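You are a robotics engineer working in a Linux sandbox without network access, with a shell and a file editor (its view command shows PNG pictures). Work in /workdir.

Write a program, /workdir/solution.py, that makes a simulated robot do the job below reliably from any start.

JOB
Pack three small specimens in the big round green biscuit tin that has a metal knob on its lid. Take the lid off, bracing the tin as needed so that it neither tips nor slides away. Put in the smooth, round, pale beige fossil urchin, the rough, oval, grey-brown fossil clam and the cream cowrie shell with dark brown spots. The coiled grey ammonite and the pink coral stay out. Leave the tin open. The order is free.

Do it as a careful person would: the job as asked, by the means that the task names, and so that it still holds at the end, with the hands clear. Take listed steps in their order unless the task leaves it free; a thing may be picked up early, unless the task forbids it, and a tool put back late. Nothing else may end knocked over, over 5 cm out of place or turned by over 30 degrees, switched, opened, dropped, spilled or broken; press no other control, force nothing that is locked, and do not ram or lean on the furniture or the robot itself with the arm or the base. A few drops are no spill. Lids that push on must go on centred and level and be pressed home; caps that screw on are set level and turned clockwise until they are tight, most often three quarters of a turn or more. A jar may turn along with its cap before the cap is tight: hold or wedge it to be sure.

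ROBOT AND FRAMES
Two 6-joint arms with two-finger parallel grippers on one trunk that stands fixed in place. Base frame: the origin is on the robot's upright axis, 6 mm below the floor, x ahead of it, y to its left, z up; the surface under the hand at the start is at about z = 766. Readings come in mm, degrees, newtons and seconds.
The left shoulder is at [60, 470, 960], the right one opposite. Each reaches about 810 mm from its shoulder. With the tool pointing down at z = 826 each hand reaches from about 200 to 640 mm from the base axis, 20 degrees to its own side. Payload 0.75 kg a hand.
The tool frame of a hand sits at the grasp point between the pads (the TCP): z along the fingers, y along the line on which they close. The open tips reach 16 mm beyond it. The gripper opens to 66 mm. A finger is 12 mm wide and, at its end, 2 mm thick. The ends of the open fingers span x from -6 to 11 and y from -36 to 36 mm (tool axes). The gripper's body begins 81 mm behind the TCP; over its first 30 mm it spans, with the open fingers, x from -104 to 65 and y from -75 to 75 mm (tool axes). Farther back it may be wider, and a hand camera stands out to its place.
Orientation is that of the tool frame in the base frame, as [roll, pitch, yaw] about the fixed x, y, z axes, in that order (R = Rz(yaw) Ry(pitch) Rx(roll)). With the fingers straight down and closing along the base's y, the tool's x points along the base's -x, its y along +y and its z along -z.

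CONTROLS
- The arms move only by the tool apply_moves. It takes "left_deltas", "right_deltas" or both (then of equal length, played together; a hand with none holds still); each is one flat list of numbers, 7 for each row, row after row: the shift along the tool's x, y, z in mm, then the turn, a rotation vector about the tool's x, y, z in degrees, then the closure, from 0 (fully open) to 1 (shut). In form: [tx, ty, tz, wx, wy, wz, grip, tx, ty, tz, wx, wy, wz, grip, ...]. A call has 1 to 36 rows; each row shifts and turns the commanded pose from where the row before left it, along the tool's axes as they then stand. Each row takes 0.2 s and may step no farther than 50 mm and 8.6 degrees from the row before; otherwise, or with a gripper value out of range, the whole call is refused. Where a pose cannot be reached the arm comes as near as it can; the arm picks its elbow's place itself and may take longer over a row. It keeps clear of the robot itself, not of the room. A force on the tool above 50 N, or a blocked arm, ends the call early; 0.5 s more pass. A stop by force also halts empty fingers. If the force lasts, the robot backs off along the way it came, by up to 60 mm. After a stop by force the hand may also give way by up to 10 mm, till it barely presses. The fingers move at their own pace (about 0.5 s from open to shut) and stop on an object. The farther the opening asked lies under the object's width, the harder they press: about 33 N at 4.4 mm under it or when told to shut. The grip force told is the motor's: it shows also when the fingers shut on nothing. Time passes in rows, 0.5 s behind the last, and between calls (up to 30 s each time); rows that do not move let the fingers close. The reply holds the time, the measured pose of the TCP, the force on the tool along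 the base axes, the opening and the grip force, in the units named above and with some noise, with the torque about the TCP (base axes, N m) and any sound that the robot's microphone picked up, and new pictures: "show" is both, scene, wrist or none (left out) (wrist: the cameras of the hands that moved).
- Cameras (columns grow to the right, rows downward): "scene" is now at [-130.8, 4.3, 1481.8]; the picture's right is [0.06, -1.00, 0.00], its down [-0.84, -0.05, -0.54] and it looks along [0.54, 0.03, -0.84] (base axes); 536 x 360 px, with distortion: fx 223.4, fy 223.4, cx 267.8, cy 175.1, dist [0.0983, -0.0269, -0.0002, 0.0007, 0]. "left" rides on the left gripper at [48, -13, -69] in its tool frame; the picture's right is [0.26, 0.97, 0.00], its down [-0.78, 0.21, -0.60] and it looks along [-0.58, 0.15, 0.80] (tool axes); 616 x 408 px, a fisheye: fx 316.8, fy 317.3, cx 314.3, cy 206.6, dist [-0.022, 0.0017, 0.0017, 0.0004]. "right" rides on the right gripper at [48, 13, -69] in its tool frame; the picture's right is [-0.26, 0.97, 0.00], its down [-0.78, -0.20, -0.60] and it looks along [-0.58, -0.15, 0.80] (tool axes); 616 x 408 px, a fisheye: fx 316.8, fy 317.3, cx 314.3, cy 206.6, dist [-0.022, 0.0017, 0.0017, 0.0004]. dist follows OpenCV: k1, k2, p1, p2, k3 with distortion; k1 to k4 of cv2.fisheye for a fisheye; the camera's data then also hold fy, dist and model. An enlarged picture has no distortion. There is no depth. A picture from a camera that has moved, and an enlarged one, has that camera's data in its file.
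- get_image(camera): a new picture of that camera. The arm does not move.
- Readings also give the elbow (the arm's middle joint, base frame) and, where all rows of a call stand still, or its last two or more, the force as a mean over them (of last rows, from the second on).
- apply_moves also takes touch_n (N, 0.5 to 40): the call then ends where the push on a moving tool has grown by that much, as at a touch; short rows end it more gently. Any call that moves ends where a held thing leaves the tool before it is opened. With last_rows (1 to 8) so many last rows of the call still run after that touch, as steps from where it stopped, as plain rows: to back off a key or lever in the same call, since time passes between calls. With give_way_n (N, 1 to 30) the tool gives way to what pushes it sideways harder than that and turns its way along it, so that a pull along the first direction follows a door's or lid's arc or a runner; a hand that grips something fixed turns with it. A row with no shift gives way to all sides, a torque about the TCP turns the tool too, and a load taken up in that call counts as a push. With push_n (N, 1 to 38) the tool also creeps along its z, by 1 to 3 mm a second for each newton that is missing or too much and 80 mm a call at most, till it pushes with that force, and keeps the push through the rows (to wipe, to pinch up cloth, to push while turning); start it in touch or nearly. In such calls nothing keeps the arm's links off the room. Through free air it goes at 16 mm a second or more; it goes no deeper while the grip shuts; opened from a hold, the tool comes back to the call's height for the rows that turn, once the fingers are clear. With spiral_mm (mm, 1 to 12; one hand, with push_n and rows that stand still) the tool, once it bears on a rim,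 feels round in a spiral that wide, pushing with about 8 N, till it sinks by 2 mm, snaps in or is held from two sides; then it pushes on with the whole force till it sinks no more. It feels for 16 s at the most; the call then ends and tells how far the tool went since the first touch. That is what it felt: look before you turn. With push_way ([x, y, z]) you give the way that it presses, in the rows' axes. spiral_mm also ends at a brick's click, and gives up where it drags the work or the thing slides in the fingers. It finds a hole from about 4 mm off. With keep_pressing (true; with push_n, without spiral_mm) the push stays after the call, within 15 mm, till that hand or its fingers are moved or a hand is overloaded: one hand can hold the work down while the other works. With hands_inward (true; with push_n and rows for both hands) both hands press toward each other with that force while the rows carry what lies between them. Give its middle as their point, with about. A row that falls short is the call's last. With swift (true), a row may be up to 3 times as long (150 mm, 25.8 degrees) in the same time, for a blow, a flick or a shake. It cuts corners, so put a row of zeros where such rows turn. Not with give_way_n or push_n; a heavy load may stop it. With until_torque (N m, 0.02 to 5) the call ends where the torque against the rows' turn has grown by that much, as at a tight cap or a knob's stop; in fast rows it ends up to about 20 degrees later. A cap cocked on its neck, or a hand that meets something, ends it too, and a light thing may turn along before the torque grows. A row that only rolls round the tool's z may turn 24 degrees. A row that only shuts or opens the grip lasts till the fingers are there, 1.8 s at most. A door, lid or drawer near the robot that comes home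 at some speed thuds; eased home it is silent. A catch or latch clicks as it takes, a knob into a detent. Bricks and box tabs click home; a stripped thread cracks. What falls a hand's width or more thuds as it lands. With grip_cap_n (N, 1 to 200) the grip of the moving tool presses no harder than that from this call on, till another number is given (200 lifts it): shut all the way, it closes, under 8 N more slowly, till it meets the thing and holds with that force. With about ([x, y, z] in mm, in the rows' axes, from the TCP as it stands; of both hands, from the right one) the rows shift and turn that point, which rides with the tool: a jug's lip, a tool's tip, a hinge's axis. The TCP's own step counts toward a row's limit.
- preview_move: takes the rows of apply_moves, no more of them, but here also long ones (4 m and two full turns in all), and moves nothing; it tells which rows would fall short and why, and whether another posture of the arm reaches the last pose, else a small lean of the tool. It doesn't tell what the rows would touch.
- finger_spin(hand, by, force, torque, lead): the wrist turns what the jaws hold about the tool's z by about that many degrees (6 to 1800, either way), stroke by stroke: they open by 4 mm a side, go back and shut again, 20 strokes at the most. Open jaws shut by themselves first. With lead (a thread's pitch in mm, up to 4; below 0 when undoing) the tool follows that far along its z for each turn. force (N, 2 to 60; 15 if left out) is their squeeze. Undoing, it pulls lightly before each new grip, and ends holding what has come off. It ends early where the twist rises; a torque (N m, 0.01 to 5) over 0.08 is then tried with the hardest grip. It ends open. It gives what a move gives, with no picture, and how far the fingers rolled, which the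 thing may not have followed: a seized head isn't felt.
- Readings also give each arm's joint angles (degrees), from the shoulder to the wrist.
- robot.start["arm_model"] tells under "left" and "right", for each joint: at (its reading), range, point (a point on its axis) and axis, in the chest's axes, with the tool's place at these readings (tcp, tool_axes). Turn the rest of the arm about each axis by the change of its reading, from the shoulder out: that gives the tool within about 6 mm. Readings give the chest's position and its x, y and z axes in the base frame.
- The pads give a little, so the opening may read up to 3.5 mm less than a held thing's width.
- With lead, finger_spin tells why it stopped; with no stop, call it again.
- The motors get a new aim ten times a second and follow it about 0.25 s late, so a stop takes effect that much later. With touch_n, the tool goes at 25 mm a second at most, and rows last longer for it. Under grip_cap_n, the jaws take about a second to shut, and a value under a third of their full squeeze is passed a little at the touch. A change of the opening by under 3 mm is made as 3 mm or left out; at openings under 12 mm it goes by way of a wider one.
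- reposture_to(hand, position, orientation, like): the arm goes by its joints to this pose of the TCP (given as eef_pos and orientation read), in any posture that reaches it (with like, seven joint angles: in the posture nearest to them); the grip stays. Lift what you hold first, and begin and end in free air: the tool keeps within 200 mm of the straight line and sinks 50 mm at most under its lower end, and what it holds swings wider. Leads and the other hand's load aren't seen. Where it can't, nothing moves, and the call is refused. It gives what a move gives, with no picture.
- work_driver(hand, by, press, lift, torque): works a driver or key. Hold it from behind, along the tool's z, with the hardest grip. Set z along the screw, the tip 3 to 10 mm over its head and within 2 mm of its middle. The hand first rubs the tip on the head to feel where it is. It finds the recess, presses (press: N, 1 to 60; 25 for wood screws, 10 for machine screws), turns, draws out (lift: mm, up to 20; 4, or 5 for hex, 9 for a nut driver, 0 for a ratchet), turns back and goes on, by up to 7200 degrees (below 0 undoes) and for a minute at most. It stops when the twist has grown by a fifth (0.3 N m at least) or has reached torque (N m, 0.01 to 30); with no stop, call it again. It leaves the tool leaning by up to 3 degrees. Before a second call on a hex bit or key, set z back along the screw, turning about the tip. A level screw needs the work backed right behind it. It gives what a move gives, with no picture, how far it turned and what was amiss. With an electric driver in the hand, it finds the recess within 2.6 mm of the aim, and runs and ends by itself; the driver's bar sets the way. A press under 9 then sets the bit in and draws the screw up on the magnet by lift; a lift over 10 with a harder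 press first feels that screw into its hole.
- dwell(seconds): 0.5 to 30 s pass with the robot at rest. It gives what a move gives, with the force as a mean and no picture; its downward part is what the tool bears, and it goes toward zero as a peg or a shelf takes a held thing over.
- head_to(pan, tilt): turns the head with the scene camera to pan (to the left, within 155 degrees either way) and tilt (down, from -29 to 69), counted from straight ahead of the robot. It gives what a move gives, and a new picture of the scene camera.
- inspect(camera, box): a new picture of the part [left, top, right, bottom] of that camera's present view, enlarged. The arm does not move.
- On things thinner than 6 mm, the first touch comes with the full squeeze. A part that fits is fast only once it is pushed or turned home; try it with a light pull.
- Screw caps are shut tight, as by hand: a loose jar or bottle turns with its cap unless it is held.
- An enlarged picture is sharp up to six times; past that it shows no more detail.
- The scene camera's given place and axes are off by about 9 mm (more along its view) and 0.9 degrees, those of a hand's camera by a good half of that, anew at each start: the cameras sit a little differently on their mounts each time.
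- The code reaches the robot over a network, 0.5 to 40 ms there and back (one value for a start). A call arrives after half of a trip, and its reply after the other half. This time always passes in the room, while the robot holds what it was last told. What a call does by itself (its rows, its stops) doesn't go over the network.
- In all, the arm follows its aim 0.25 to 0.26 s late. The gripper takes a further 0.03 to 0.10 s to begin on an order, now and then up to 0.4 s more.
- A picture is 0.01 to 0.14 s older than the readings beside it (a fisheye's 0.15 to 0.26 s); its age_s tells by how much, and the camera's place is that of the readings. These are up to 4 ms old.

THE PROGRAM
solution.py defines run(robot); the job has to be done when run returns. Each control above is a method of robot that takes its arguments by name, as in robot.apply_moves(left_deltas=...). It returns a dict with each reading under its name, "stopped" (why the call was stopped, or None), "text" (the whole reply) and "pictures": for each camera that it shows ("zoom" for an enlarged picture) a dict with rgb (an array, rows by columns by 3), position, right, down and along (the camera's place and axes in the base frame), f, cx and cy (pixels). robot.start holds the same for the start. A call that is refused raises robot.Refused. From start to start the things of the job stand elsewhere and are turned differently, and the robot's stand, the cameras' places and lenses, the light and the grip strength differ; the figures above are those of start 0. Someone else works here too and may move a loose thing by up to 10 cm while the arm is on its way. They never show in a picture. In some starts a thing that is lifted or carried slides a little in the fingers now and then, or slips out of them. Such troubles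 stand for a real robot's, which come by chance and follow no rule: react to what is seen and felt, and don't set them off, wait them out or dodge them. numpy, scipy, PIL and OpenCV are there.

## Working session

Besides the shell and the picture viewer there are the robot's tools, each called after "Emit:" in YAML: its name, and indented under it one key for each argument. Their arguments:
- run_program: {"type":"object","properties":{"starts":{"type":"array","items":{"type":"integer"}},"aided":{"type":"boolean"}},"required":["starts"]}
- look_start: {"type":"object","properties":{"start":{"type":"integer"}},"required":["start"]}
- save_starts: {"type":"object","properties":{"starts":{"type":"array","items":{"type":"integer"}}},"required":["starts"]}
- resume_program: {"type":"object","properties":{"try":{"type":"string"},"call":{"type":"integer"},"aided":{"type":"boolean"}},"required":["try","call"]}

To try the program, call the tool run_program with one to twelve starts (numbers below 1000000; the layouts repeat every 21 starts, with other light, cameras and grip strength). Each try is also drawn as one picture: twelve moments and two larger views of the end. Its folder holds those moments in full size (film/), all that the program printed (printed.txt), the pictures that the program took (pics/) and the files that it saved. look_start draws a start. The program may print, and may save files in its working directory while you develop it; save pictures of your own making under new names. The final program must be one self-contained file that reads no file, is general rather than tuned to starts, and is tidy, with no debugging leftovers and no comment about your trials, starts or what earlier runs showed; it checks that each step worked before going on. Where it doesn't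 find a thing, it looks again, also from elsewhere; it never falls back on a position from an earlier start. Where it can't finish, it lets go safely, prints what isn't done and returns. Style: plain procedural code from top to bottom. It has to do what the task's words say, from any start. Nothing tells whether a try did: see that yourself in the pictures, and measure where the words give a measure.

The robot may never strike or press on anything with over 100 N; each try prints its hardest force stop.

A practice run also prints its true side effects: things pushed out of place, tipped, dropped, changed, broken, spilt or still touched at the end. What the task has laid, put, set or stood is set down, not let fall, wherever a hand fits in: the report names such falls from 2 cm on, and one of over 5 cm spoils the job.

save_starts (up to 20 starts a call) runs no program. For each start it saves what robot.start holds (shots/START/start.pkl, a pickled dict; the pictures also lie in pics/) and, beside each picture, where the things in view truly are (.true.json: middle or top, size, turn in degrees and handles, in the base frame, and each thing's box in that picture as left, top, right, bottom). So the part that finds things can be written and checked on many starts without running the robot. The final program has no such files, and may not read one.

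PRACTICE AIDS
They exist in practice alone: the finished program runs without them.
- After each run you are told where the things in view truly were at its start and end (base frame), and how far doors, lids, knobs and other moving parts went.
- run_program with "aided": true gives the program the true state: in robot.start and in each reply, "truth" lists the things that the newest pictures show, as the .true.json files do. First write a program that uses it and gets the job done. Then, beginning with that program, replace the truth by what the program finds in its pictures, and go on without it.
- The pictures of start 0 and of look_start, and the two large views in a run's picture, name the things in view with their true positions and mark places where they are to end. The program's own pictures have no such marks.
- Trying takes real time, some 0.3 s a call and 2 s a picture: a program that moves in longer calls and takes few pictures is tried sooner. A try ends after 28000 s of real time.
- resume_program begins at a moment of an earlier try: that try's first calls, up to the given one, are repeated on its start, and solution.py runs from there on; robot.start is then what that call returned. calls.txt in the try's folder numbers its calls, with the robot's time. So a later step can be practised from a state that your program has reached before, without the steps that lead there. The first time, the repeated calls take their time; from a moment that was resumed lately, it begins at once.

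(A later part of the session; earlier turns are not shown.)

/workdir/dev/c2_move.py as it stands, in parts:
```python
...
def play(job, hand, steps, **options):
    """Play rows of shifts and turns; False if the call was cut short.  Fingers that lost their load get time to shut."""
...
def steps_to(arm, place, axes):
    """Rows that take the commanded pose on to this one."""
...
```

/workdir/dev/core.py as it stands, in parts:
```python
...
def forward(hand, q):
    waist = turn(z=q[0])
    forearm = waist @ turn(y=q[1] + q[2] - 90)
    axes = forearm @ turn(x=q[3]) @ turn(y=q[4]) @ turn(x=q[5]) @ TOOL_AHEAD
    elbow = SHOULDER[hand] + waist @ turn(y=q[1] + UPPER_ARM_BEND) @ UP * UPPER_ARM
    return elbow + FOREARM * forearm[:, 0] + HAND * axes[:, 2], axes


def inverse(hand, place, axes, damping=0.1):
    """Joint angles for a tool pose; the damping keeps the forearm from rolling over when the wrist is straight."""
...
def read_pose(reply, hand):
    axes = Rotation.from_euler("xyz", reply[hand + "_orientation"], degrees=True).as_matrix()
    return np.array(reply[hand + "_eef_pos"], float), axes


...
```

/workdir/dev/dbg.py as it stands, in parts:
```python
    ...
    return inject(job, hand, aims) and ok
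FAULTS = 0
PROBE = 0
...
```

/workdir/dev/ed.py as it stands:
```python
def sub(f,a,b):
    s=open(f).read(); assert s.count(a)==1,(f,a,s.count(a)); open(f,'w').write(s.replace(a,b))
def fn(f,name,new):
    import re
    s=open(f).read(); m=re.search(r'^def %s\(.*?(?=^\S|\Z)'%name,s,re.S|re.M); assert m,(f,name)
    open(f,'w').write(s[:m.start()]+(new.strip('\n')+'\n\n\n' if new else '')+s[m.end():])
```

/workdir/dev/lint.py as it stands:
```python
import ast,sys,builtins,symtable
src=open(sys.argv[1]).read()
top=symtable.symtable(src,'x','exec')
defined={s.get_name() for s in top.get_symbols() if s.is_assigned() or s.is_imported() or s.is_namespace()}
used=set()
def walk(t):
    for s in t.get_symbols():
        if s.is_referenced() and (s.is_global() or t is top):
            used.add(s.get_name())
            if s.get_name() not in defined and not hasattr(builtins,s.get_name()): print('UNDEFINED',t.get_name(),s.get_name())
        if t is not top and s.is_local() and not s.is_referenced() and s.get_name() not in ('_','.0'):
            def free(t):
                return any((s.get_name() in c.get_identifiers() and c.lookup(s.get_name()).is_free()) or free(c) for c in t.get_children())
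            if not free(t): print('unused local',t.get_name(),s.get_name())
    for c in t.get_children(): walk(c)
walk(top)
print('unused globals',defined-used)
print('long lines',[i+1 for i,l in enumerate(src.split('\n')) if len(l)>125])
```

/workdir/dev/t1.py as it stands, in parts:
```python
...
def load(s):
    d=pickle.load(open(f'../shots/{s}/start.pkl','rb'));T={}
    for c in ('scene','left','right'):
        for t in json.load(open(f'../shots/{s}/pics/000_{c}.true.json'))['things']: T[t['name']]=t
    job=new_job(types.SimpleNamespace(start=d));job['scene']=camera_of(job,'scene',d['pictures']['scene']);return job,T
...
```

```bash
cd /workdir; sed -n '/^ 3[3-9] /,/^ 6[0-4] /p' runs/017_start15/dbg.txt | cut -c1-220 | head -60; cat dev/summ.py; cat dev/ed.py; cat dev/mk.sh
```

```text
 33 move l t34 [541. -46. 876.  41.  -0.   0.] off [-2.5  1.1 -0.5 -0.1  0.1  0.1] F [-24.  24.  -1.] g 66.00 | lid [-3. -6.  9.] foot 71 tilt 0
 34   see left knob OK sc 0.83 vis 1.00 sur 1.2 res 0.74 err [ 1.5  7.5 -3.1] knob [ 0.3  0.3 14.5  9.4] desk -5.2
 34 miss [-0.3 -0.4  0.9] True
 35 grip l 0.00 -> 20.20 31.70
 36 foot 0.79 [1.3 5.4]
 37 !! None ['heard: pop']
 37 move l t38 [539. -45. 893.  41.   0.   0.] off [-0.4  1.1 -7.4 -0.7  0.3  0.5] F [  8. -10.  -9.] g 20.20 | lid [-2. -6. 10.] foot 80 tilt 0
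 38 move l t40 [539. -45. 927.  41.   0.   0.] off [ -0.7   1.5 -10.3  -0.8   0.1   0.1] F [ -2.   1. -10.] g 20.20 | lid [-2. -6.  9.] foot 112 tilt 0
 39 move l t41 [539. -45. 927.  41.   0.   0.] off [ 0.  -0.4  2.4  0.2 -0.  -0.1] F [ 28. -32.  -0.] g 20.20 | lid [-3. -8.  9.] foot 122 tilt 1
 41 !! repost [-0.9  0.8 -1.1] 1.00 [16.0, -1.2, 0.0, 133.9, 16.0, 5.1, -13.1] [17.5, 2.2, 0.0, 136.5, 7.0, -3.7, -3.5] []
 42 move l t50 [439. 351. 872.  41.   0.   0.] off [ 4.9 -4.9 -0.7  1.4  0.2  0.4] F [-12.   5.   3.] g 20.20 | lid [-6. -5. 10.] foot 62 tilt 3
 43 move l t51 [439. 351. 844.  41.   0.   0.] off [ 1.3 -0.9  1.8  0.6 -0.2 -0.1] F [ 3. -3.  6.] g 20.20 | lid [-7. -4. 10.] foot 39 tilt 2
 44 move l t52 [439. 351. 830.  41.   0.   0.] off [ 0.8 -0.8  0.8  0.4 -0.   0.1] F [ 4. -0.  5.] g 20.20 | lid [-6. -4. 10.] foot 24 tilt 2
 45 move l t54 [439. 351. 821.  41.   0.   0.] off [-1.  -0.8  0.8 -0.3 -0.1  0. ] F [-1.  1.  5.] g 20.20 | lid [-6. -4. 11.] foot 17 tilt 1
 46 move l t55 [439. 351. 814.  41.   0.   0.] off [-0.6 -1.1  0.2 -0.2 -0.2 -0. ] F [ 1. -2.  6.] g 20.20 | lid [-6. -4. 10.] foot 9 tilt 1
 47 move l t56 [439. 351. 809.  41.   0.   0.] off [-0.4 -1.5 -0.2 -0.3 -0.2  0. ] F [ 1. -2.  6.] g 20.20 | lid [-6. -4. 11.] foot 4 tilt 1
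 48 move l t58 [439. 351. 805.  41.   0.   0.] off [ 0.5 -1.7  0.7  0.1 -0.   0.1] F [3. 0. 7.] g 20.20 | lid [-7. -4. 11.] foot 0 tilt 1
 49 move l t59 [439. 351. 801.  41.   0.   0.] off [ 1.1 -2.   1.3  0.4 -0.1 -0.1] F [ 3. -2.  9.] g 20.20 | lid [-7. -4. 11.] foot 0 tilt 0
 50 move l t60 [439. 351. 797.  41.   0.   0.] off [ 2.4 -2.4  5.1  1.  -0.1 -0.2] F [ 1. -3. 12.] g 20.20 | lid [-7. -3. 11.] foot 0 tilt 0
 51 move l t62 [439. 351. 793.  41.   0.   0.] off [ 3.8 -2.8  8.9  1.5 -0.1 -0.1] F [-9.  3. 19.] g 20.20 | lid [-7. -4. 11.] foot 0 tilt 0
 53 grip l 31.20 -> 31.20 0.10
 55 !! repost [ -5.7   2.5 -18.8] 0.90 [17.7, 2.3, 0.0, 135.8, 3.6, -4.1, 0.0] [17.5, 0.6, 0.0, 133.0, 5.9, 3.9, -2.6] []
 56 move l t68 [442. 347. 905.  42.   0.   1.] off [ 1.  -1.2  7.6  0.6  0.2 -0.1] F [15. -4. -4.] g 31.20 
 57 grip l 66.00 -> 66.00 0.00
 58 move l t73 [ 206.  208. 1150.    0.    0.    0.] off [ 2.9 -2.4 -3.3 -0.2  0.6  0.9] F [ -5.  12. -14.] g 66.00 
 59   see scene lid OK sc 0.89 vis 0.96 sur 0.8 res 0.32 err [-3.1  9.  -2.8] knob [ 0.3  0.3 14.5  9.4] desk -5.1
 59   see scene lid OK sc 0.89 vis 0.96 sur 0.7 res 0.30 err [-3.   8.8 -3. ] knob [ 0.3  0.3 14.5  9.4] desk -5.1
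 60   see scene knob OK sc 0.92 vis 1.00 sur 1.0 res 0.21 err [-3.4  8.1 -1.5] knob [ 0.5  0.3 14.7  9.4] desk -5.0
import sys,glob,re,pickle,numpy as np
for pre in sys.argv[1:]:
  for d in sorted(glob.glob('/workdir/runs/%s*'%pre),key=lambda d:int(re.findall(r'\d+',d)[-1])):
    try: L=open(d+'/dbg.txt').read().split('\n')
    except: print(d,'no dbg'); continue
    g=lambda k:[l for l in L if re.match(r'\s*\d+ +'+k,l)]
    ch=['%s%.0f'%(l.split()[2][:2],float(l.split()[3])) for l in g('check')]
    ov=[l.split()[2] for l in g('over')]
    st=[l.split()[0]+':'+('left' if 'left the tool' in l else 'force' if 'force' in l else 'reach' if 'reach' in l else re.sub(r"[\[\]']|None|heard: ",'',' '.join(l.split()[2:]))[:30].strip()) for l in g('!!')]
    lid=[re.sub(r'\s+',' ',l.split('lid at')[1]) for l in g('lid at')]
    # foot at release
    rel=[];last=None
    for l in L:
        m=re.search(r'\| +(\S+) .* foot (-?\d+) tilt (\S+)',l)
        if ' move ' in l: last=m
        if re.search(r'grip . [1-9]',l) and last and float(l.split()[3])<65.9 and prev==0: rel.append('%s:%s/%s'%(last[1][:2],last[2],last[3]))
        if re.search(r'\d grip . ',l): prev=float(l.split()[3])
    F=max((np.linalg.norm([float(v) for v in re.search(r'F \[(.*?)\]',l)[1].split()]),l.split()[0]) for l in g('move'))
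    ms=[np.abs([float(v) for v in re.search(r'\[(.*?)\]',l)[1].split()]) for l in g('miss')]
    print(d.split('/')[-1],'chk',*ch,'| over',*ov,'|',*st,'| lid',*lid,'| rel',*rel,'| F %.0f@%s'%F,'| nmiss',len(ms), open(d+'/printed.txt').read().strip()[-60:])
def sub(f,a,b):
    s=open(f).read(); assert s.count(a)==1,(f,a,s.count(a)); open(f,'w').write(s.replace(a,b))
def fn(f,name,new):
    import re
    s=open(f).read(); m=re.search(r'^def %s\(.*?(?=^\S|\Z)'%name,s,re.S|re.M); assert m,(f,name)
    open(f,'w').write(s[:m.start()]+(new.strip('\n')+'\n\n\n' if new else '')+s[m.end():])
cd /workdir/dev; cat c1_geom.py c2_move.py c3_cam.py c4_outline.py c5_find.py c6_plan.py c7_job.py > core.py; cat core.py dbg.py > ../solution.py; python3 -c "import ast;ast.parse(open('/workdir/solution.py').read())"
```

```bash
cd /workdir; python3 - <<'E'
import pickle,numpy as np
L=pickle.load(open('runs/017_start15/log.pkl','rb'))
for i in list(range(39,43))+list(range(51,58)):
    n,kw,r=L[i]
    print(i,n,{k:(np.round(v,1).tolist() if k!='left_deltas' else len(v)//7) for k,v in kw.items() if k!='hand'},r['time'],r['left_eef_pos'],r['left_orientation'],r['left_joint angles'],r['left_wrist_force'])
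print(L[55][2]['text'])
E
```

```text
39 apply_moves {'left_deltas': 4} 40.9 [540.1, -53.5, 942.7] [-175.7, 42.9, 135.6] [46.7, 52.6, 0.0, 38.7, 3.9, 45.9, -1.1] [28.1, -31.9, -0.5]
40 apply_moves {'left_deltas': 29} 47.2 [450.8, 352.6, 910.3] [-176.0, 42.3, 167.9] [16.0, -1.2, 0.0, 133.9, 16.0, 5.1, -13.1] [3.2, 1.3, 5.7]
41 reposture_to {'position': [452.6, 347.4, 892.0], 'orientation': [-176.9, 45.6, 167.2], 'like': [16.0, -1.2, 0.0, 133.9, 16.0, 5.1, -13.1]} 48.2 [451.7, 348.2, 890.9] [-176.9, 44.9, 167.5] [17.5, 2.2, 0.0, 136.5, 7.0, -3.7, -3.5] [3.6, -0.4, 6.4]
42 apply_moves {'left_deltas': 4} 49.5 [454.2, 346.9, 882.5] [-177.1, 44.2, 167.1] [17.5, 4.0, 0.0, 135.9, 4.6, -4.2, -1.3] [-12.3, 5.4, 3.1]
51 apply_moves {'left_deltas': 5} 61.9 [455.0, 351.9, 812.1] [-178.3, 44.3, 166.4] [17.0, 17.7, 0.0, 137.7, 2.0, -19.6, 0.4] [-9.2, 3.1, 18.8]
52 apply_moves {'left_deltas': 1} 62.6 [455.1, 351.4, 812.6] [-178.3, 44.3, 166.4] [17.1, 17.6, 0.0, 137.7, 2.1, -19.6, 0.4] [-5.9, 1.8, -5.4]
53 apply_moves {'left_deltas': 4} 64.1 [454.7, 350.2, 812.7] [-177.9, 44.3, 166.8] [17.2, 17.6, 0.0, 137.7, 2.1, -19.6, 0.8] [-6.1, 0.9, -6.8]
54 apply_moves {'left_deltas': 6} 65.8 [456.4, 344.4, 895.6] [-176.5, 46.0, 167.5] [17.7, 2.3, 0.0, 135.8, 3.6, -4.1, 0.0] [-1.2, 0.9, -10.5]
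55 reposture_to {'position': [461.2, 341.1, 924.7], 'orientation': [-176.4, 44.8, 166.9], 'like': [17.7, 2.3, 0.0, 135.8, 3.6, -4.1, 0.0]} 66.7 [455.5, 343.6, 905.9] [-176.5, 42.5, 167.1] [17.5, 0.6, 0.0, 133.0, 5.9, 3.9, -2.6] [-0.3, -0.4, -12.9]
56 apply_moves {'left_deltas': 5} 68.2 [452.6, 344.7, 923.8] [-176.5, 44.9, 166.9] [17.5, -2.7, 0.0, 133.9, 4.9, 4.0, -1.8] [15.0, -4.0, -3.8]
57 apply_moves {'left_deltas': 4} 69.7 [452.1, 344.9, 923.4] [-176.7, 44.9, 166.6] [17.6, -2.8, 0.0, 134.0, 4.5, 3.8, -1.6] [15.1, -3.7, -3.6]
time: 66.7
left_eef_pos: [455.5, 343.6, 905.9]
left_orientation: [-176.5, 42.5, 167.1]
left_wrist_force: [-0.3, -0.4, -12.9]
left_wrist_torque: [-0.12, -0.3, 0.04]
left_grip_width: 31.2
left_grip_force: 0.1
left_joint angles: [17.5, 0.6, 0.0, 133.0, 5.9, 3.9, -2.6]
left_elbow: [119.9, 450.9, 1259.0]
right_eef_pos: [250.7, -241.1, 1153.5]
right_orientation: [179.9, 0.6, -129.6]
right_wrist_force: [1.5, 1.8, -8.3]
right_wrist_torque: [0.28, -0.31, -0.06]
right_grip_width: 66.0
right_grip_force: 0.1
right_joint angles: [50.1, -9.5, 0.0, 82.5, 0.1, 106.5, -0.3]
right_elbow: [65.9, -463.1, 1266.1]
chest position: [-0.2, 0.1, 960.0]
chest axes: [[1.0, 0.0, 0.0], [0.0, 1.0, 0.0], [0.0, 0.0, 1.0]]
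head pan, tilt: [-0.1, 50.1]
```

```bash
cd /workdir/dev; python3 - <<'E'
from ed import *
fn('c2_move.py','follow','''
def flip_wrist(job, hand, place, axes):
    """Go by the joints to a near pose that has the wrist bent the other way, which rows can't do."""
    orientation = Rotation.from_matrix(axes).as_euler("xyz", degrees=True)
    try:
        job["now"] = job["robot"].reposture_to(hand=hand, position=place.tolist(), orientation=orientation.tolist(),
                                               like=job["now"][hand + "_joint angles"])
    except job["robot"].Refused:
        return
    job["arms"][hand]["command"] = read_pose(job["now"], hand) if job["now"]["stopped"] else (place, axes)


def follow(job, hand, commands):
    """Command these joint angles in turn; False if the hand was stopped on the way."""
    arm, steps = job["arms"][hand], []
    for command in commands:
        if inverse(hand, *arm["command"])[4] * command[4] < 0:
            if not play(job, hand, steps):
                return False
            flip_wrist(job, hand, *forward(hand, command))
            steps = []
        steps += steps_to(arm, *forward(hand, command))
    return play(job, hand, steps + [np.zeros(6)])
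''')
sub('dbg.py','FAULTS = 0','FAULTS = 2')
E
bash mk.sh; python3 lint.py core.py | grep -v "unused local"
```

```text
UNDEFINED measure report
UNDEFINED has_changed say
UNDEFINED has_changed nearest_truth
UNDEFINED identify say
UNDEFINED identify nearest_truth
UNDEFINED foot_in_picture say
UNDEFINED bare_desk note_room
UNDEFINED plan_packing say
UNDEFINED plan_lid say
UNDEFINED approach say
UNDEFINED lid_is_aside say
UNDEFINED tin_is_open say
UNDEFINED pick_up say
UNDEFINED set_down say
UNDEFINED pack_next say
UNDEFINED do_job say
unused globals {'run'}
long lines []
```

Emit:
run_program:
  starts: [27,28,30,31,33,34]
  aided: true

```text
start 27: the program ran to its end; ended at 260 s after 171 calls; force stops 0; side effects: none; picture: runs/018_start27/film.png
truly, at the start (base frame, mm): round tin middle [547.0, 62.0, 809.0], turned -88.0 degrees; fossil urchin middle [345.0, 25.0, 782.0], turned 66.0 degrees; fossil clam middle [328.0, 155.0, 778.0], turned 61.0 degrees; cowrie shell middle [453.0, 255.0, 779.0], turned 129.0 degrees; lid middle [547.0, 62.0, 854.0], turned -88.0 degrees; door bolt middle [413.0, -422.0, 1039.0], slid to 0.0 (shut 0.0, open 18.0)
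truly, at the end (base frame, mm): round tin middle [544.0, 65.0, 809.0], turned -89.0 degrees; fossil urchin middle [507.0, 60.0, 786.0], turned 119.0 degrees; fossil clam middle [564.0, 87.0, 782.0], turned 120.0 degrees; cowrie shell middle [580.0, 25.0, 783.0], turned 133.0 degrees; door bolt middle [413.0, -422.0, 1039.0], slid to 0.0 (shut 0.0, open 18.0)
truly, parts that move: door bolt slides from 0 (shut) to 18 (open) mm: 0 at the start, 0 to 0 on the way, 0 at the end; right table drawer slides from 0 (shut) to 290 (open) mm: 0 at the start, 0 to 0 on the way, 0 at the end; specimen scale tare button slides from 0 (shut) to 2 (open) mm: -0 at the start, -0 to -0 on the way, -0 at the end; ink pad lid turns from 0 (shut) to 172 (open) degrees: 165.2 at the start, 165.2 to 165.2 on the way, 165.2 at the end; left table drawer slides from 0 (shut) to 290 (open) mm: 0 at the start, 0 to 0 on the way, 0 at the end
Done.

start 28: the program ran to its end; ended at 276 s after 193 calls; force stops 0; side effects: fossil urchin was dropped, not set down; fossil urchin was let fall 10 cm into its place; picture: runs/018_start28/film.png
truly, at the start (base frame, mm): round tin middle [570.0, 17.0, 802.0], turned -86.0 degrees; fossil urchin middle [427.0, -27.0, 775.0], turned 166.0 degrees; fossil clam middle [347.0, -14.0, 771.0], turned 98.0 degrees; cowrie shell middle [442.0, 164.0, 773.0], turned -83.0 degrees; lid middle [570.0, 17.0, 848.0], turned -86.0 degrees; door bolt middle [457.0, -472.0, 1033.0], slid to 0.0 (shut 0.0, open 18.0); pink coral middle [678.0, -158.0, 788.0], turned -56.0 degrees; specimen dish middle [677.0, -156.0, 776.0], turned -86.0 degrees
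truly, at the end (base frame, mm): round tin middle [570.0, 14.0, 802.0], turned -86.0 degrees; fossil urchin middle [564.0, 87.0, 782.0], turned 115.0 degrees; fossil clam middle [604.0, 20.0, 775.0], turned 146.0 degrees; cowrie shell middle [600.0, -36.0, 777.0], turned -24.0 degrees; door bolt middle [457.0, -472.0, 1033.0], slid to 0.0 (shut 0.0, open 18.0); lid middle [458.0, -195.0, 777.0], turned -95.0 degrees
truly, parts that move: door bolt slides from 0 (shut) to 18 (open) mm: 0 at the start, 0 to 0 on the way, 0 at the end; right table drawer slides from 0 (shut) to 290 (open) mm: 0 at the start, 0 to 0 on the way, 0 at the end; specimen scale tare button slides from 0 (shut) to 2 (open) mm: -0 at the start, -0 to -0 on the way, -0 at the end; ink pad lid turns from 0 (shut) to 172 (open) degrees: 159.1 at the start, 159.1 to 159.1 on the way, 159.1 at the end
Not done: the urchin fell into the tin and was not set down.

start 30: the program ran to its end; ended at 334 s after 220 calls; force stops 0; side effects: cowrie was dropped, not set down; cowrie shell was let fall 6 cm into its place; picture: runs/018_start30/film.png
truly, at the start (base frame, mm): round tin middle [576.0, 42.0, 808.0], turned -89.0 degrees; fossil urchin middle [499.0, -117.0, 781.0], turned 180.0 degrees; fossil clam middle [389.0, 72.0, 778.0], turned -42.0 degrees; cowrie shell middle [550.0, 255.0, 779.0], turned 104.0 degrees; door bolt middle [438.0, -441.0, 1038.0], slid to 0.0 (shut 0.0, open 18.0); lid middle [576.0, 42.0, 853.0], turned -89.0 degrees; right table drawer middle [527.0, 171.0, 676.0], slid to 0.0 (shut 0.0, open 290.0); pink coral middle [675.0, -138.0, 791.0], turned -59.0 degrees
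truly, at the end (base frame, mm): round tin middle [574.0, 44.0, 808.0], turned -89.0 degrees; fossil urchin middle [570.0, -11.0, 785.0], turned -135.0 degrees; fossil clam middle [627.0, 10.0, 782.0], turned -86.0 degrees; cowrie shell middle [610.0, 55.0, 783.0], turned 165.0 degrees; door bolt middle [438.0, -441.0, 1038.0], slid to 0.0 (shut 0.0, open 18.0)
truly, parts that move: door bolt slides from 0 (shut) to 18 (open) mm: 0 at the start, 0 to 0 on the way, 0 at the end; right table drawer slides from 0 (shut) to 290 (open) mm: 0 at the start, 0 to 0 on the way, 0 at the end; specimen scale tare button slides from 0 (shut) to 2 (open) mm: -0 at the start, -0 to -0 on the way, -0 at the end; ink pad lid turns from 0 (shut) to 172 (open) degrees: 164.5 at the start, 164.5 to 164.5 on the way, 164.5 at the end
Done.

start 31: the program ran to its end; ended at 231 s after 152 calls; force stops 0; side effects: none; picture: runs/018_start31/film.png
truly, at the start (base frame, mm): round tin middle [535.0, 55.0, 796.0], turned -85.0 degrees; fossil urchin middle [386.0, -122.0, 769.0], turned 111.0 degrees; fossil clam middle [303.0, 86.0, 765.0], turned -13.0 degrees; cowrie shell middle [450.0, 283.0, 765.0], turned 134.0 degrees; lid middle [535.0, 55.0, 841.0], turned -85.0 degrees; door bolt middle [430.0, -436.0, 1026.0], slid to 0.0 (shut 0.0, open 18.0); right table drawer middle [478.0, 180.0, 664.0], slid to 0.0 (shut 0.0, open 290.0); pink coral middle [646.0, -118.0, 780.0], turned -55.0 degrees; ink pad middle [648.0, 301.0, 760.0], turned -76.0 degrees; specimen dish middle [645.0, -116.0, 769.0], turned -85.0 degrees
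truly, at the end (base frame, mm): round tin middle [530.0, 56.0, 796.0], turned -85.0 degrees; fossil urchin middle [517.0, 87.0, 773.0], turned 111.0 degrees; fossil clam middle [537.0, 26.0, 769.0], turned -18.0 degrees; cowrie shell middle [584.0, 46.0, 769.0], turned 138.0 degrees; door bolt middle [430.0, -436.0, 1026.0], slid to 0.0 (shut 0.0, open 18.0)
truly, parts that move: door bolt slides from 0 (shut) to 18 (open) mm: 0 at the start, 0 to 0 on the way, 0 at the end; right table drawer slides from 0 (shut) to 290 (open) mm: 0 at the start, 0 to 0 on the way, 0 at the end; specimen scale tare button slides from 0 (shut) to 2 (open) mm: -0 at the start, -0 to -0 on the way, -0 at the end; ink pad lid turns from 0 (shut) to 172 (open) degrees: 159.7 at the start, 159.7 to 159.7 on the way, 159.7 at the end
Done.

start 33: the program ran to its end; ended at 228 s after 149 calls; force stops 0; side effects: cowrie was dropped, not set down; cowrie shell was let fall 9 cm into its place; picture: runs/018_start33/film.png
truly, at the start (base frame, mm): round tin middle [563.0, 23.0, 800.0], turned -85.0 degrees; fossil urchin middle [412.0, -6.0, 774.0], turned -78.0 degrees; fossil clam middle [333.0, -13.0, 770.0], turned -104.0 degrees; cowrie shell middle [413.0, 184.0, 770.0], turned -175.0 degrees; lid middle [563.0, 23.0, 845.0], turned -85.0 degrees
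truly, at the end (base frame, mm): round tin middle [561.0, 26.0, 800.0], turned -85.0 degrees; fossil urchin middle [614.0, -13.0, 778.0], turned -56.0 degrees; fossil clam middle [562.0, 10.0, 774.0], turned -36.0 degrees; cowrie shell middle [607.0, 42.0, 774.0], turned 138.0 degrees; door bolt middle [455.0, -467.0, 1030.0], slid to 0.0 (shut 0.0, open 18.0)
truly, parts that move: door bolt slides from 0 (shut) to 18 (open) mm: 0 at the start, 0 to 0 on the way, 0 at the end; right table drawer slides from 0 (shut) to 290 (open) mm: 0 at the start, 0 to 0 on the way, 0 at the end; specimen scale tare button slides from 0 (shut) to 2 (open) mm: -0 at the start, -0 to -0 on the way, -0 at the end; ink pad lid turns from 0 (shut) to 172 (open) degrees: 156.1 at the start, 156.1 to 156.1 on the way, 156.1 at the end
Not done: the cowrie fell into the tin and was not set down.

start 34: the program ran to its end; ended at 417 s after 250 calls; force stops 0; side effects: fossil clam was dropped, not set down; cowrie was dropped, not set down; fossil clam was let fall 9 cm into its place; cowrie shell was let fall 8 cm into its place; picture: runs/018_start34/film.png
truly, at the start (base frame, mm): round tin middle [558.0, 48.0, 797.0], turned -86.0 degrees; fossil urchin middle [334.0, 69.0, 771.0], turned -156.0 degrees; fossil clam middle [396.0, 178.0, 767.0], turned -82.0 degrees; cowrie shell middle [483.0, 226.0, 767.0], turned 33.0 degrees; lid middle [558.0, 48.0, 843.0], turned -86.0 degrees; pink coral middle [667.0, -127.0, 781.0], turned -56.0 degrees; specimen dish middle [666.0, -125.0, 770.0], turned -86.0 degrees
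truly, at the end (base frame, mm): round tin middle [554.0, 49.0, 797.0], turned -86.0 degrees; fossil urchin middle [610.0, 24.0, 775.0], turned -89.0 degrees; fossil clam middle [554.0, 60.0, 771.0], turned 101.0 degrees; cowrie shell middle [549.0, -9.0, 771.0], turned -57.0 degrees; door bolt middle [447.0, -442.0, 1028.0], slid to 0.0 (shut 0.0, open 18.0)
truly, parts that move: door bolt slides from 0 (shut) to 18 (open) mm: 0 at the start, 0 to 0 on the way, 0 at the end; right table drawer slides from 0 (shut) to 290 (open) mm: 0 at the start, 0 to 0 on the way, 0 at the end; specimen scale tare button slides from 0 (shut) to 2 (open) mm: -0 at the start, -0 to -0 on the way, -0 at the end; ink pad lid turns from 0 (shut) to 172 (open) degrees: 163.8 at the start, 163.8 to 163.8 on the way, 163.8 at the end
Not done: the clam fell into the tin and was not set down.
```

```bash
cd /workdir; python3 dev/summ.py 018; for s in 27 28 30 31 33 34; do echo == $s; grep -E 'INJECT|change|looks|check|choices' runs/018_start$s/dbg.txt | awk '$1>20' | cut -c1-170; done
```

```text
018_start27 chk co4 ur4 cl3 ur7 | over -5.22 -1.51 -2.08 | 30:pop | lid  [434.6 512.7 17. 0.3 -0.9] | rel li:0/0 sh:4/0 l:4/12 ur:2/7 | F 36@126 | nmiss 4 Done.
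018_start28 chk ur12 cl5 co4 cl7 | over 3.32 -0.95 | 46:pop 51:repost -0.8 -0.6 -1.2 0.90 35. 64:repost  -5.9 -3.6 -23.5 0.90 3 87:INJECT | urchin -3. -4. 6. foo | lid  [ 455.5 -190.4 19. 0.1 -0.3] | rel li:0/0 sh:-2/31 l:2/6 | F 39@48 | nmiss 4 Not done: the urchin fell into the tin and was not set down.
018_start30 chk cl3 co15 ur3 ur6 co10 | over 2.86 -0.92 -0.09 2.66 | 34:pop 46:repost  6.2 -1. 10.6 0.90 12.1 51:repost  -8. 1.6 -17.5 0.90 12. 107:INJECT | shell 7. 7. 4. foot 9 | lid  [451.1 386.1 16.7 0.1 -0.1] | rel li:0/0 l:-5/33 ur:0/0 ur:0/31 sh:-3/166 | F 42@36 | nmiss 9 Done.
018_start31 chk co4 cl7 ur8 | over -0.50 0.77 3.09 | 31:pop | lid  [427.6 483.8 18.6 0.7 -0.3] | rel li:0/0 sh:2/9 l:3/8 ur:2/17 | F 37@148 | nmiss 4 Done.
018_start33 chk ur6 co3 cl10 | over 2.10 3.11 | 31:pop 42:repost  4.2 -4.7 7.8 0.90 15.3 49:repost  -8.3 0.8 -18.2 0.90 16 106:INJECT | shell  6. 4. 12. foot 107:thud | lid  [456.5 359.4 16.6 0.4 -0.4] | rel li:0/0 ur:1/15 l:2/7 | F 33@56 | nmiss 4 Not done: the cowrie fell into the tin and was not set down.
018_start34 chk ur7 co3 cl7 co5 cl10 cl10 | over 2.29 -2.51 | 31:pop 101:INJECT | shell -0. 3. 11. foot 102:thud 140:INJECT | l clam  3. -4. 10. fo 141:thud | lid  [430.2 409.1 17.9 0.8 -0.2] | rel li:0/0 ur:0/20 sh:4/3 | F 39@105 | nmiss 6 Not done: the clam fell into the tin and was not set down.
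== 27
 49 choices [(np.float64(1.7), 'clam', 'left'), (np.float64(0.6), 'cowrie', 'left'), (np.float64(0.7), 'urchin', 'left')]
 53 check cowrie 3.79 (np.float32(0.101895556), np.float32(0.022372246), np.float64(0.20494109249443454), array([-0.4, -0.2], dtype=float32))
 85 choices [(np.float64(1.7), 'clam', 'left'), (np.float64(0.7), 'urchin', 'left')]
 89 check urchin 3.88 (np.float32(9.763927e-05), np.float32(0.0058522224), np.float64(0.12537020409219252), array([-0.4, -0.2], dtype=float32))
102   change [353.4 -58.3] 0.47 TRUE fossil urchin 6 tilt 0
102   looks [353.4 -58.3] urchin 4.34 [('clam', 23), ('urchin', 4)] True TRUE fossil urchin 6 tilt 0
102 choices [(np.float64(1.7), 'clam', 'left'), (np.float64(3.7), 'urchin', 'left')]
106 check clam 3.04 (np.float32(0.0038627416), np.float32(0.010626793), np.float64(0.2408501320903787), array([-0.3, -0.2], dtype=float32))
135 choices [(np.float64(3.7), 'urchin', 'left')]
139 check urchin 6.84 (np.float32(0.0001584789), np.float32(0.0061995983), np.float64(0.12068388373046686), array([-0.4, -0.2], dtype=float32))
== 28
 21   change [857.6 -64.1] 0.00 
 21   looks [857.6 -64.1] cowrie 239.46 [('cowrie', 239)] False 
 22   change [ 648.8 -141.5] 0.00 
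 22   looks [ 648.8 -141.5] cowrie 124.64 [('cowrie', 125)] False 
 23   change [1032.2   87.1] 0.00 
 23   looks [1032.2   87.1] clam 28.41 [('clam', 28), ('cowrie', 179), ('urchin', 74)] False 
 26   change [432.   -8.3] 0.00 TRUE fossil urchin 19 tilt 0
 26   looks [432.   -8.3] urchin 7.78 [('clam', 30), ('cowrie', 197), ('urchin', 8)] True TRUE fossil urchin 19 tilt 0
 26   change [ 703.8 -173.9] 0.00 
 26   looks [ 703.8 -173.9] cowrie 114.35 [('cowrie', 114)] False 
 26   change [864.  -98.3] 0.00 
 26   looks [864.  -98.3] cowrie 243.50 [('cowrie', 244)] False 
 26   change [766.8 324.7] 0.00 
 26   looks [766.8 324.7] clam 38.33 [('clam', 38), ('cowrie', 202), ('urchin', 55)] False 
 26   change [621.  -19.1] 0.00 
 26   looks [621.  -19.1] cowrie 106.11 [('cowrie', 106)] False 
 26   change [813.6 -73.1] 0.00 
 26   looks [813.6 -73.1] urchin 68.22 [('cowrie', 221), ('urchin', 68)] False 
 28   change [1000.8   72.7] 0.00 
 28   looks [1000.8   72.7] clam 50.09 [('clam', 50), ('cowrie', 212), ('urchin', 82)] False 
 28   change [792.  247.3] 0.00 
 28   looks [792.  247.3] clam 37.83 [('clam', 38), ('cowrie', 229)] False 
 28   change [1036.8   42.1] 0.00 
 28   looks [1036.8   42.1] clam 35.07 [('clam', 35), ('cowrie', 182), ('urchin', 63)] False 
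 30   change [447.4 175.1] 0.00 TRUE cowrie shell 12 tilt 0
 30   looks [447.4 175.1] cowrie 4.55 [('clam', 111), ('cowrie', 5), ('urchin', 169)] False TRUE cowrie shell 12 tilt 0
 70 choices [(np.float64(1.3), 'clam', 'left'), (np.float64(1.4), 'cowrie', 'left'), (np.float64(1.2), 'urchin', 'left')]
 74 check urchin 11.76 (np.float32(0.0), np.float32(0.005984068), np.float64(0.11971725516071126), array([-0.6, -0.2], dtype=float32))
 87 !! INJECT | urchin [-3. -4.  6.] foot 94 tilt 33
 96   change [442.2 167.1] 0.02 TRUE cowrie shell 3 tilt 0
 96   looks [442.2 167.1] cowrie 7.95 [('clam', 160), ('cowrie', 8), ('urchin', 214)] True TRUE cowrie shell 3 tilt 0
 97   change [350.4 -12.9] 0.02 TRUE fossil clam 4 tilt 0
 97   looks [350.4 -12.9] clam 4.58 [('clam', 5), ('cowrie', 129), ('urchin', 31)] True TRUE fossil clam 4 tilt 0
 98   change [768.  100.5] 0.03 
 98   looks [768.  100.5] cowrie 43.22 [('cowrie', 43), ('urchin', 127)] False 
 99   change [ 681.6 -155.1] 0.04 TRUE pink coral 5 tilt 0
 99   looks [ 681.6 -155.1] clam 40.37 [('clam', 40), ('cowrie', 75), ('urchin', 94)] False TRUE pink coral 5 tilt 0
100   change [728.4 134.7] 0.09 
100   looks [728.4 134.7] cowrie 209.69 [('cowrie', 210)] False 
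101   change [ 706.8 -169.5] 0.04 
101   looks [ 706.8 -169.5] clam 62.18 [('clam', 62), ('cowrie', 71), ('urchin', 142)] False 
102   change [802.2 -56.1] 0.04 
102   looks [802.2 -56.1] urchin 26.90 [('cowrie', 178), ('urchin', 27)] False 
103   change [858.  -81.3] 0.02 
103   looks [858.  -81.3] urchin 32.02 [('cowrie', 237), ('urchin', 32)] False 
104   change [879.6 -41.7] 0.07 
104   looks [879.6 -41.7] cowrie 211.72 [('cowrie', 212)] False 
106   change [1029.    75.3] 0.11 
106   looks [1029.    75.3] urchin 42.48 [('clam', 396), ('cowrie', 183), ('urchin', 42)] False 
107   change [ 649.2 -153.3] 0.06 TRUE pink coral 29 tilt 0
107   looks [ 649.2 -153.3] clam 36.28 [('clam', 36), ('cowrie', 123), ('urchin', 468)] False TRUE pink coral 29 tilt 0
109   change [569.9  88. ] 0.45 TRUE fossil urchin 6 tilt 102
109   looks [569.9  88. ] urchin 8.93 [('urchin', 9)] True TRUE fossil urchin 6 tilt 102
109 choices [(np.float64(1.3), 'clam', 'left'), (np.float64(1.4), 'cowrie', 'left')]
113 check clam 4.84 (np.float32(0.0024377042), np.float32(0.010131836), np.float64(0.30104262985781993), array([-0.5, -0.2], dtype=float32))
124   change [442.9 166.6] 0.03 TRUE cowrie shell 3 tilt 0
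124   looks [442.9 166.6] cowrie 8.48 [('clam', 159), ('cowrie', 8)] True TRUE cowrie shell 3 tilt 0
125   change [381.7 -69.2] 0.42 TRUE fossil clam 3 tilt 0
125   looks [381.7 -69.2] clam 3.99 [('clam', 4), ('cowrie', 147)] True TRUE fossil clam 3 tilt 0
125 choices [(np.float64(4.2), 'clam', 'left'), (np.float64(1.4), 'cowrie', 'left')]
129 check cowrie 3.87 (np.float32(0.110088415), np.float32(0.02458644), np.float64(0.17847929101274082), array([-0.5, -0.2], dtype=float32))
158 choices [(np.float64(4.2), 'clam', 'left')]
162 check clam 6.89 (np.float32(0.0042061033), np.float32(0.011256218), np.float64(0.21586070989355693), array([-0.5, -0.2], dtype=float32))
== 30
 57 choices [(np.float64(1.6), 'clam', 'left'), (np.float64(1.9), 'cowrie', 'left'), (np.float64(8.2), 'urchin', 'right')]
 61 check clam 3.43 (np.float32(0.0038731222), np.float32(0.010113716), np.float64(0.3470067622370109), array([-0.6, -0.3], dtype=float32))
 90 choices [(np.float64(1.9), 'cowrie', 'left'), (np.float64(8.2), 'urchin', 'right')]
 94 check cowrie 15.05 (np.float32(0.09253824), np.float32(0.023731709), np.float64(0.17209909517106936), array([-0.5, -0.2], dtype=float32))
107 !! INJECT |  shell [7. 7. 4.] foot 90 tilt 21
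116   change [598.7  75.7] 0.53 TRUE cowrie shell 14 tilt 173
116   looks [598.7  75.7] cowrie 17.30 [('cowrie', 17), ('urchin', 107)] True TRUE cowrie shell 14 tilt 173
116 choices [(np.float64(8.2), 'urchin', 'right')]
119 check urchin 3.08 (np.float32(0.0), np.float32(0.0052034855), np.float64(0.08539378430662786), array([-0.4, -0.2], dtype=float32))
145 choices [(np.float64(4.5), 'urchin', 'left')]
150 check urchin 5.80 (np.float32(0.00016559067), np.float32(0.0059366226), np.float64(0.09044415235192088), array([-0.6, -0.3], dtype=float32))
179 choices [(np.float64(53.1), 'cowrie', 'left')]
183 check cowrie 10.34 (np.float32(0.034801178), np.float32(0.01612711), np.float64(0.21982536432935512), array([-0.3, -0.2], dtype=float32))
== 31
 51 choices [(np.float64(1.0), 'clam', 'left'), (np.float64(0.5), 'cowrie', 'left'), (np.float64(1.3), 'urchin', 'left')]
 55 check cowrie 4.37 (np.float32(0.10653465), np.float32(0.027463436), np.float64(0.2175456498565178), array([-0.3, -0.1], dtype=float32))
 85 choices [(np.float64(1.0), 'clam', 'left'), (np.float64(1.3), 'urchin', 'left')]
 89 check clam 6.67 (np.float32(0.0023571681), np.float32(0.010632038), np.float64(0.4154871457870651), array([-0.3, -0. ], dtype=float32))
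119 choices [(np.float64(1.3), 'urchin', 'left')]
123 check urchin 8.16 (np.float32(0.00011264481), np.float32(0.0061802864), np.float64(0.1272453770757762), array([-0.3, -0. ], dtype=float32))
== 33
 55 choices [(np.float64(2.9), 'clam', 'left'), (np.float64(1.4), 'cowrie', 'left'), (np.float64(1.4), 'urchin', 'left')]
 59 check urchin 5.74 (np.float32(0.00035783215), np.float32(0.0061700344), np.float64(0.10120864643853662), array([-0.5, -0.2], dtype=float32))
 89 choices [(np.float64(3.0), 'clam', 'left'), (np.float64(1.4), 'cowrie', 'left')]
 93 check cowrie 2.72 (np.float32(0.110301204), np.float32(0.027552605), np.float64(0.2307329599960645), array([-0.4, -0.2], dtype=float32))
106 !! INJECT |  shell [ 6.  4. 12.] foot 86 tilt 17
115   change [602.   42.4] 0.86 TRUE cowrie shell 5 tilt 0
115   looks [602.   42.4] cowrie 11.37 [('clam', 102), ('cowrie', 11)] True TRUE cowrie shell 5 tilt 0
115 choices [(np.float64(3.0), 'clam', 'left'), (np.float64(14.0), 'cowrie', 'left')]
119 check clam 9.63 (np.float32(0.0102177905), np.float32(0.014555693), np.float64(0.40099191761296593), array([-0.5, -0.2], dtype=float32))
== 34
 52 choices [(np.float64(1.8), 'clam', 'left'), (np.float64(1.5), 'cowrie', 'left'), (np.float64(1.1), 'urchin', 'left')]
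 56 check urchin 6.66 (np.float32(0.00039985753), np.float32(0.0060350895), np.float64(0.09003061828284215), array([-0.4, -0.2], dtype=float32))
 84 choices [(np.float64(1.8), 'clam', 'left'), (np.float64(1.5), 'cowrie', 'left')]
 88 check cowrie 2.88 (np.float32(0.1175292), np.float32(0.03147459), np.float64(0.233175301524982), array([-0.4, -0.3], dtype=float32))
101 !! INJECT |  shell [-0.  3. 11.] foot 89 tilt 15
110   change [392.8 177.1] 0.02 TRUE fossil clam 3 tilt 0
110   looks [392.8 177.1] clam 3.03 [('clam', 3), ('cowrie', 19)] True TRUE fossil clam 3 tilt 0
112   change [ 657.4 -128.9] 0.03 TRUE pink coral 10 tilt 0
112   looks [ 657.4 -128.9] cowrie 12.98 [('clam', 30), ('cowrie', 13)] False TRUE pink coral 10 tilt 0
113   change [1031.8  103.3] 0.03 
113   looks [1031.8  103.3] clam 26.06 [('clam', 26), ('cowrie', 28)] False 
114   change [747.4 126.7] 0.01 
114   looks [747.4 126.7] cowrie 22.58 [('cowrie', 23)] False 
115   change [ 688.  -125.3] 0.03 TRUE pink coral 21 tilt 0
115   looks [ 688.  -125.3] cowrie 16.74 [('clam', 59), ('cowrie', 17)] False TRUE pink coral 21 tilt 0
116   change [ 623.2 -123.5] 0.04 
116   looks [ 623.2 -123.5] clam 27.84 [('clam', 28), ('cowrie', 164)] False 
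117   change [776.2 -28.1] 0.03 
117   looks [776.2 -28.1] cowrie 36.24 [('cowrie', 36)] False 
118   change [ 646.6 -172.1] 0.04 
118   looks [ 646.6 -172.1] cowrie 51.03 [('cowrie', 51)] False 
120   change [830.2 -47.9] 0.02 
120   looks [830.2 -47.9] cowrie 53.44 [('cowrie', 53)] False 
122   change [540.4  -6.5] 0.53 TRUE cowrie shell 2 tilt 0
122   looks [540.4  -6.5] cowrie 4.78 [('cowrie', 5)] True TRUE cowrie shell 2 tilt 0
122 choices [(np.float64(1.8), 'clam', 'left'), (np.float64(10.9), 'cowrie', 'left')]
126 check clam 6.87 (np.float32(0.0066533624), np.float32(0.0127244), np.float64(0.43525135455587205), array([-0.3, -0.2], dtype=float32))
140 !! INJECT | l clam [ 3. -4. 10.] foot 85 tilt 26
149   change [552.2  59.4] 0.75 TRUE fossil clam 3 tilt 0
149   looks [552.2  59.4] clam 6.19 [('clam', 6)] True TRUE fossil clam 3 tilt 0
149 choices [(np.float64(20.3), 'clam', 'left'), (np.float64(17.5), 'cowrie', 'left')]
153 check cowrie 5.20 (np.float32(0.1347137), np.float32(0.04066801), np.float64(0.18418796851889263), array([-0.5, -0.3], dtype=float32))
184 choices [(np.float64(9.5), 'clam', 'left')]
194   change [553.1  59.8] 0.74 TRUE fossil clam 1 tilt 0
194   looks [553.1  59.8] clam 6.13 [('clam', 6)] True TRUE fossil clam 1 tilt 0
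194 choices [(np.float64(14.6), 'clam', 'left')]
198 check clam 9.75 (np.float32(0.004594909), np.float32(0.011866331), np.float64(0.3819817049867456), array([-0.4, -0.2], dtype=float32))
207   change [553.3  60. ] 0.75 TRUE fossil clam 1 tilt 0
207   looks [553.3  60. ] clam 5.66 [('clam', 6)] True TRUE fossil clam 1 tilt 0
207 choices [(np.float64(17.6), 'clam', 'left')]
217   change [553.3  60.2] 0.74 TRUE fossil clam 1 tilt 0
217   looks [553.3  60.2] clam 5.65 [('clam', 6)] True TRUE fossil clam 1 tilt 0
217 choices [(np.float64(20.6), 'clam', 'left')]
227   change [553.4  60.5] 0.75 TRUE fossil clam 1 tilt 0
227   looks [553.4  60.5] clam 5.56 [('clam', 6)] True TRUE fossil clam 1 tilt 0
227 choices [(np.float64(23.6), 'clam', 'left')]
237   change [553.5  60.6] 0.75 TRUE fossil clam 1 tilt 0
237   looks [553.5  60.6] clam 5.13 [('clam', 5)] True TRUE fossil clam 1 tilt 0
237 choices [(np.float64(27.2), 'clam', 'left')]
241 check clam 9.51 (np.float32(0.003970657), np.float32(0.011743069), np.float64(0.410115353735497), array([-0.4, -0.2], dtype=float32))
250   change [553.5  60.9] 0.75 TRUE fossil clam 1 tilt 0
250   looks [553.5  60.9] clam 4.90 [('clam', 5)] True TRUE fossil clam 1 tilt 0
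```

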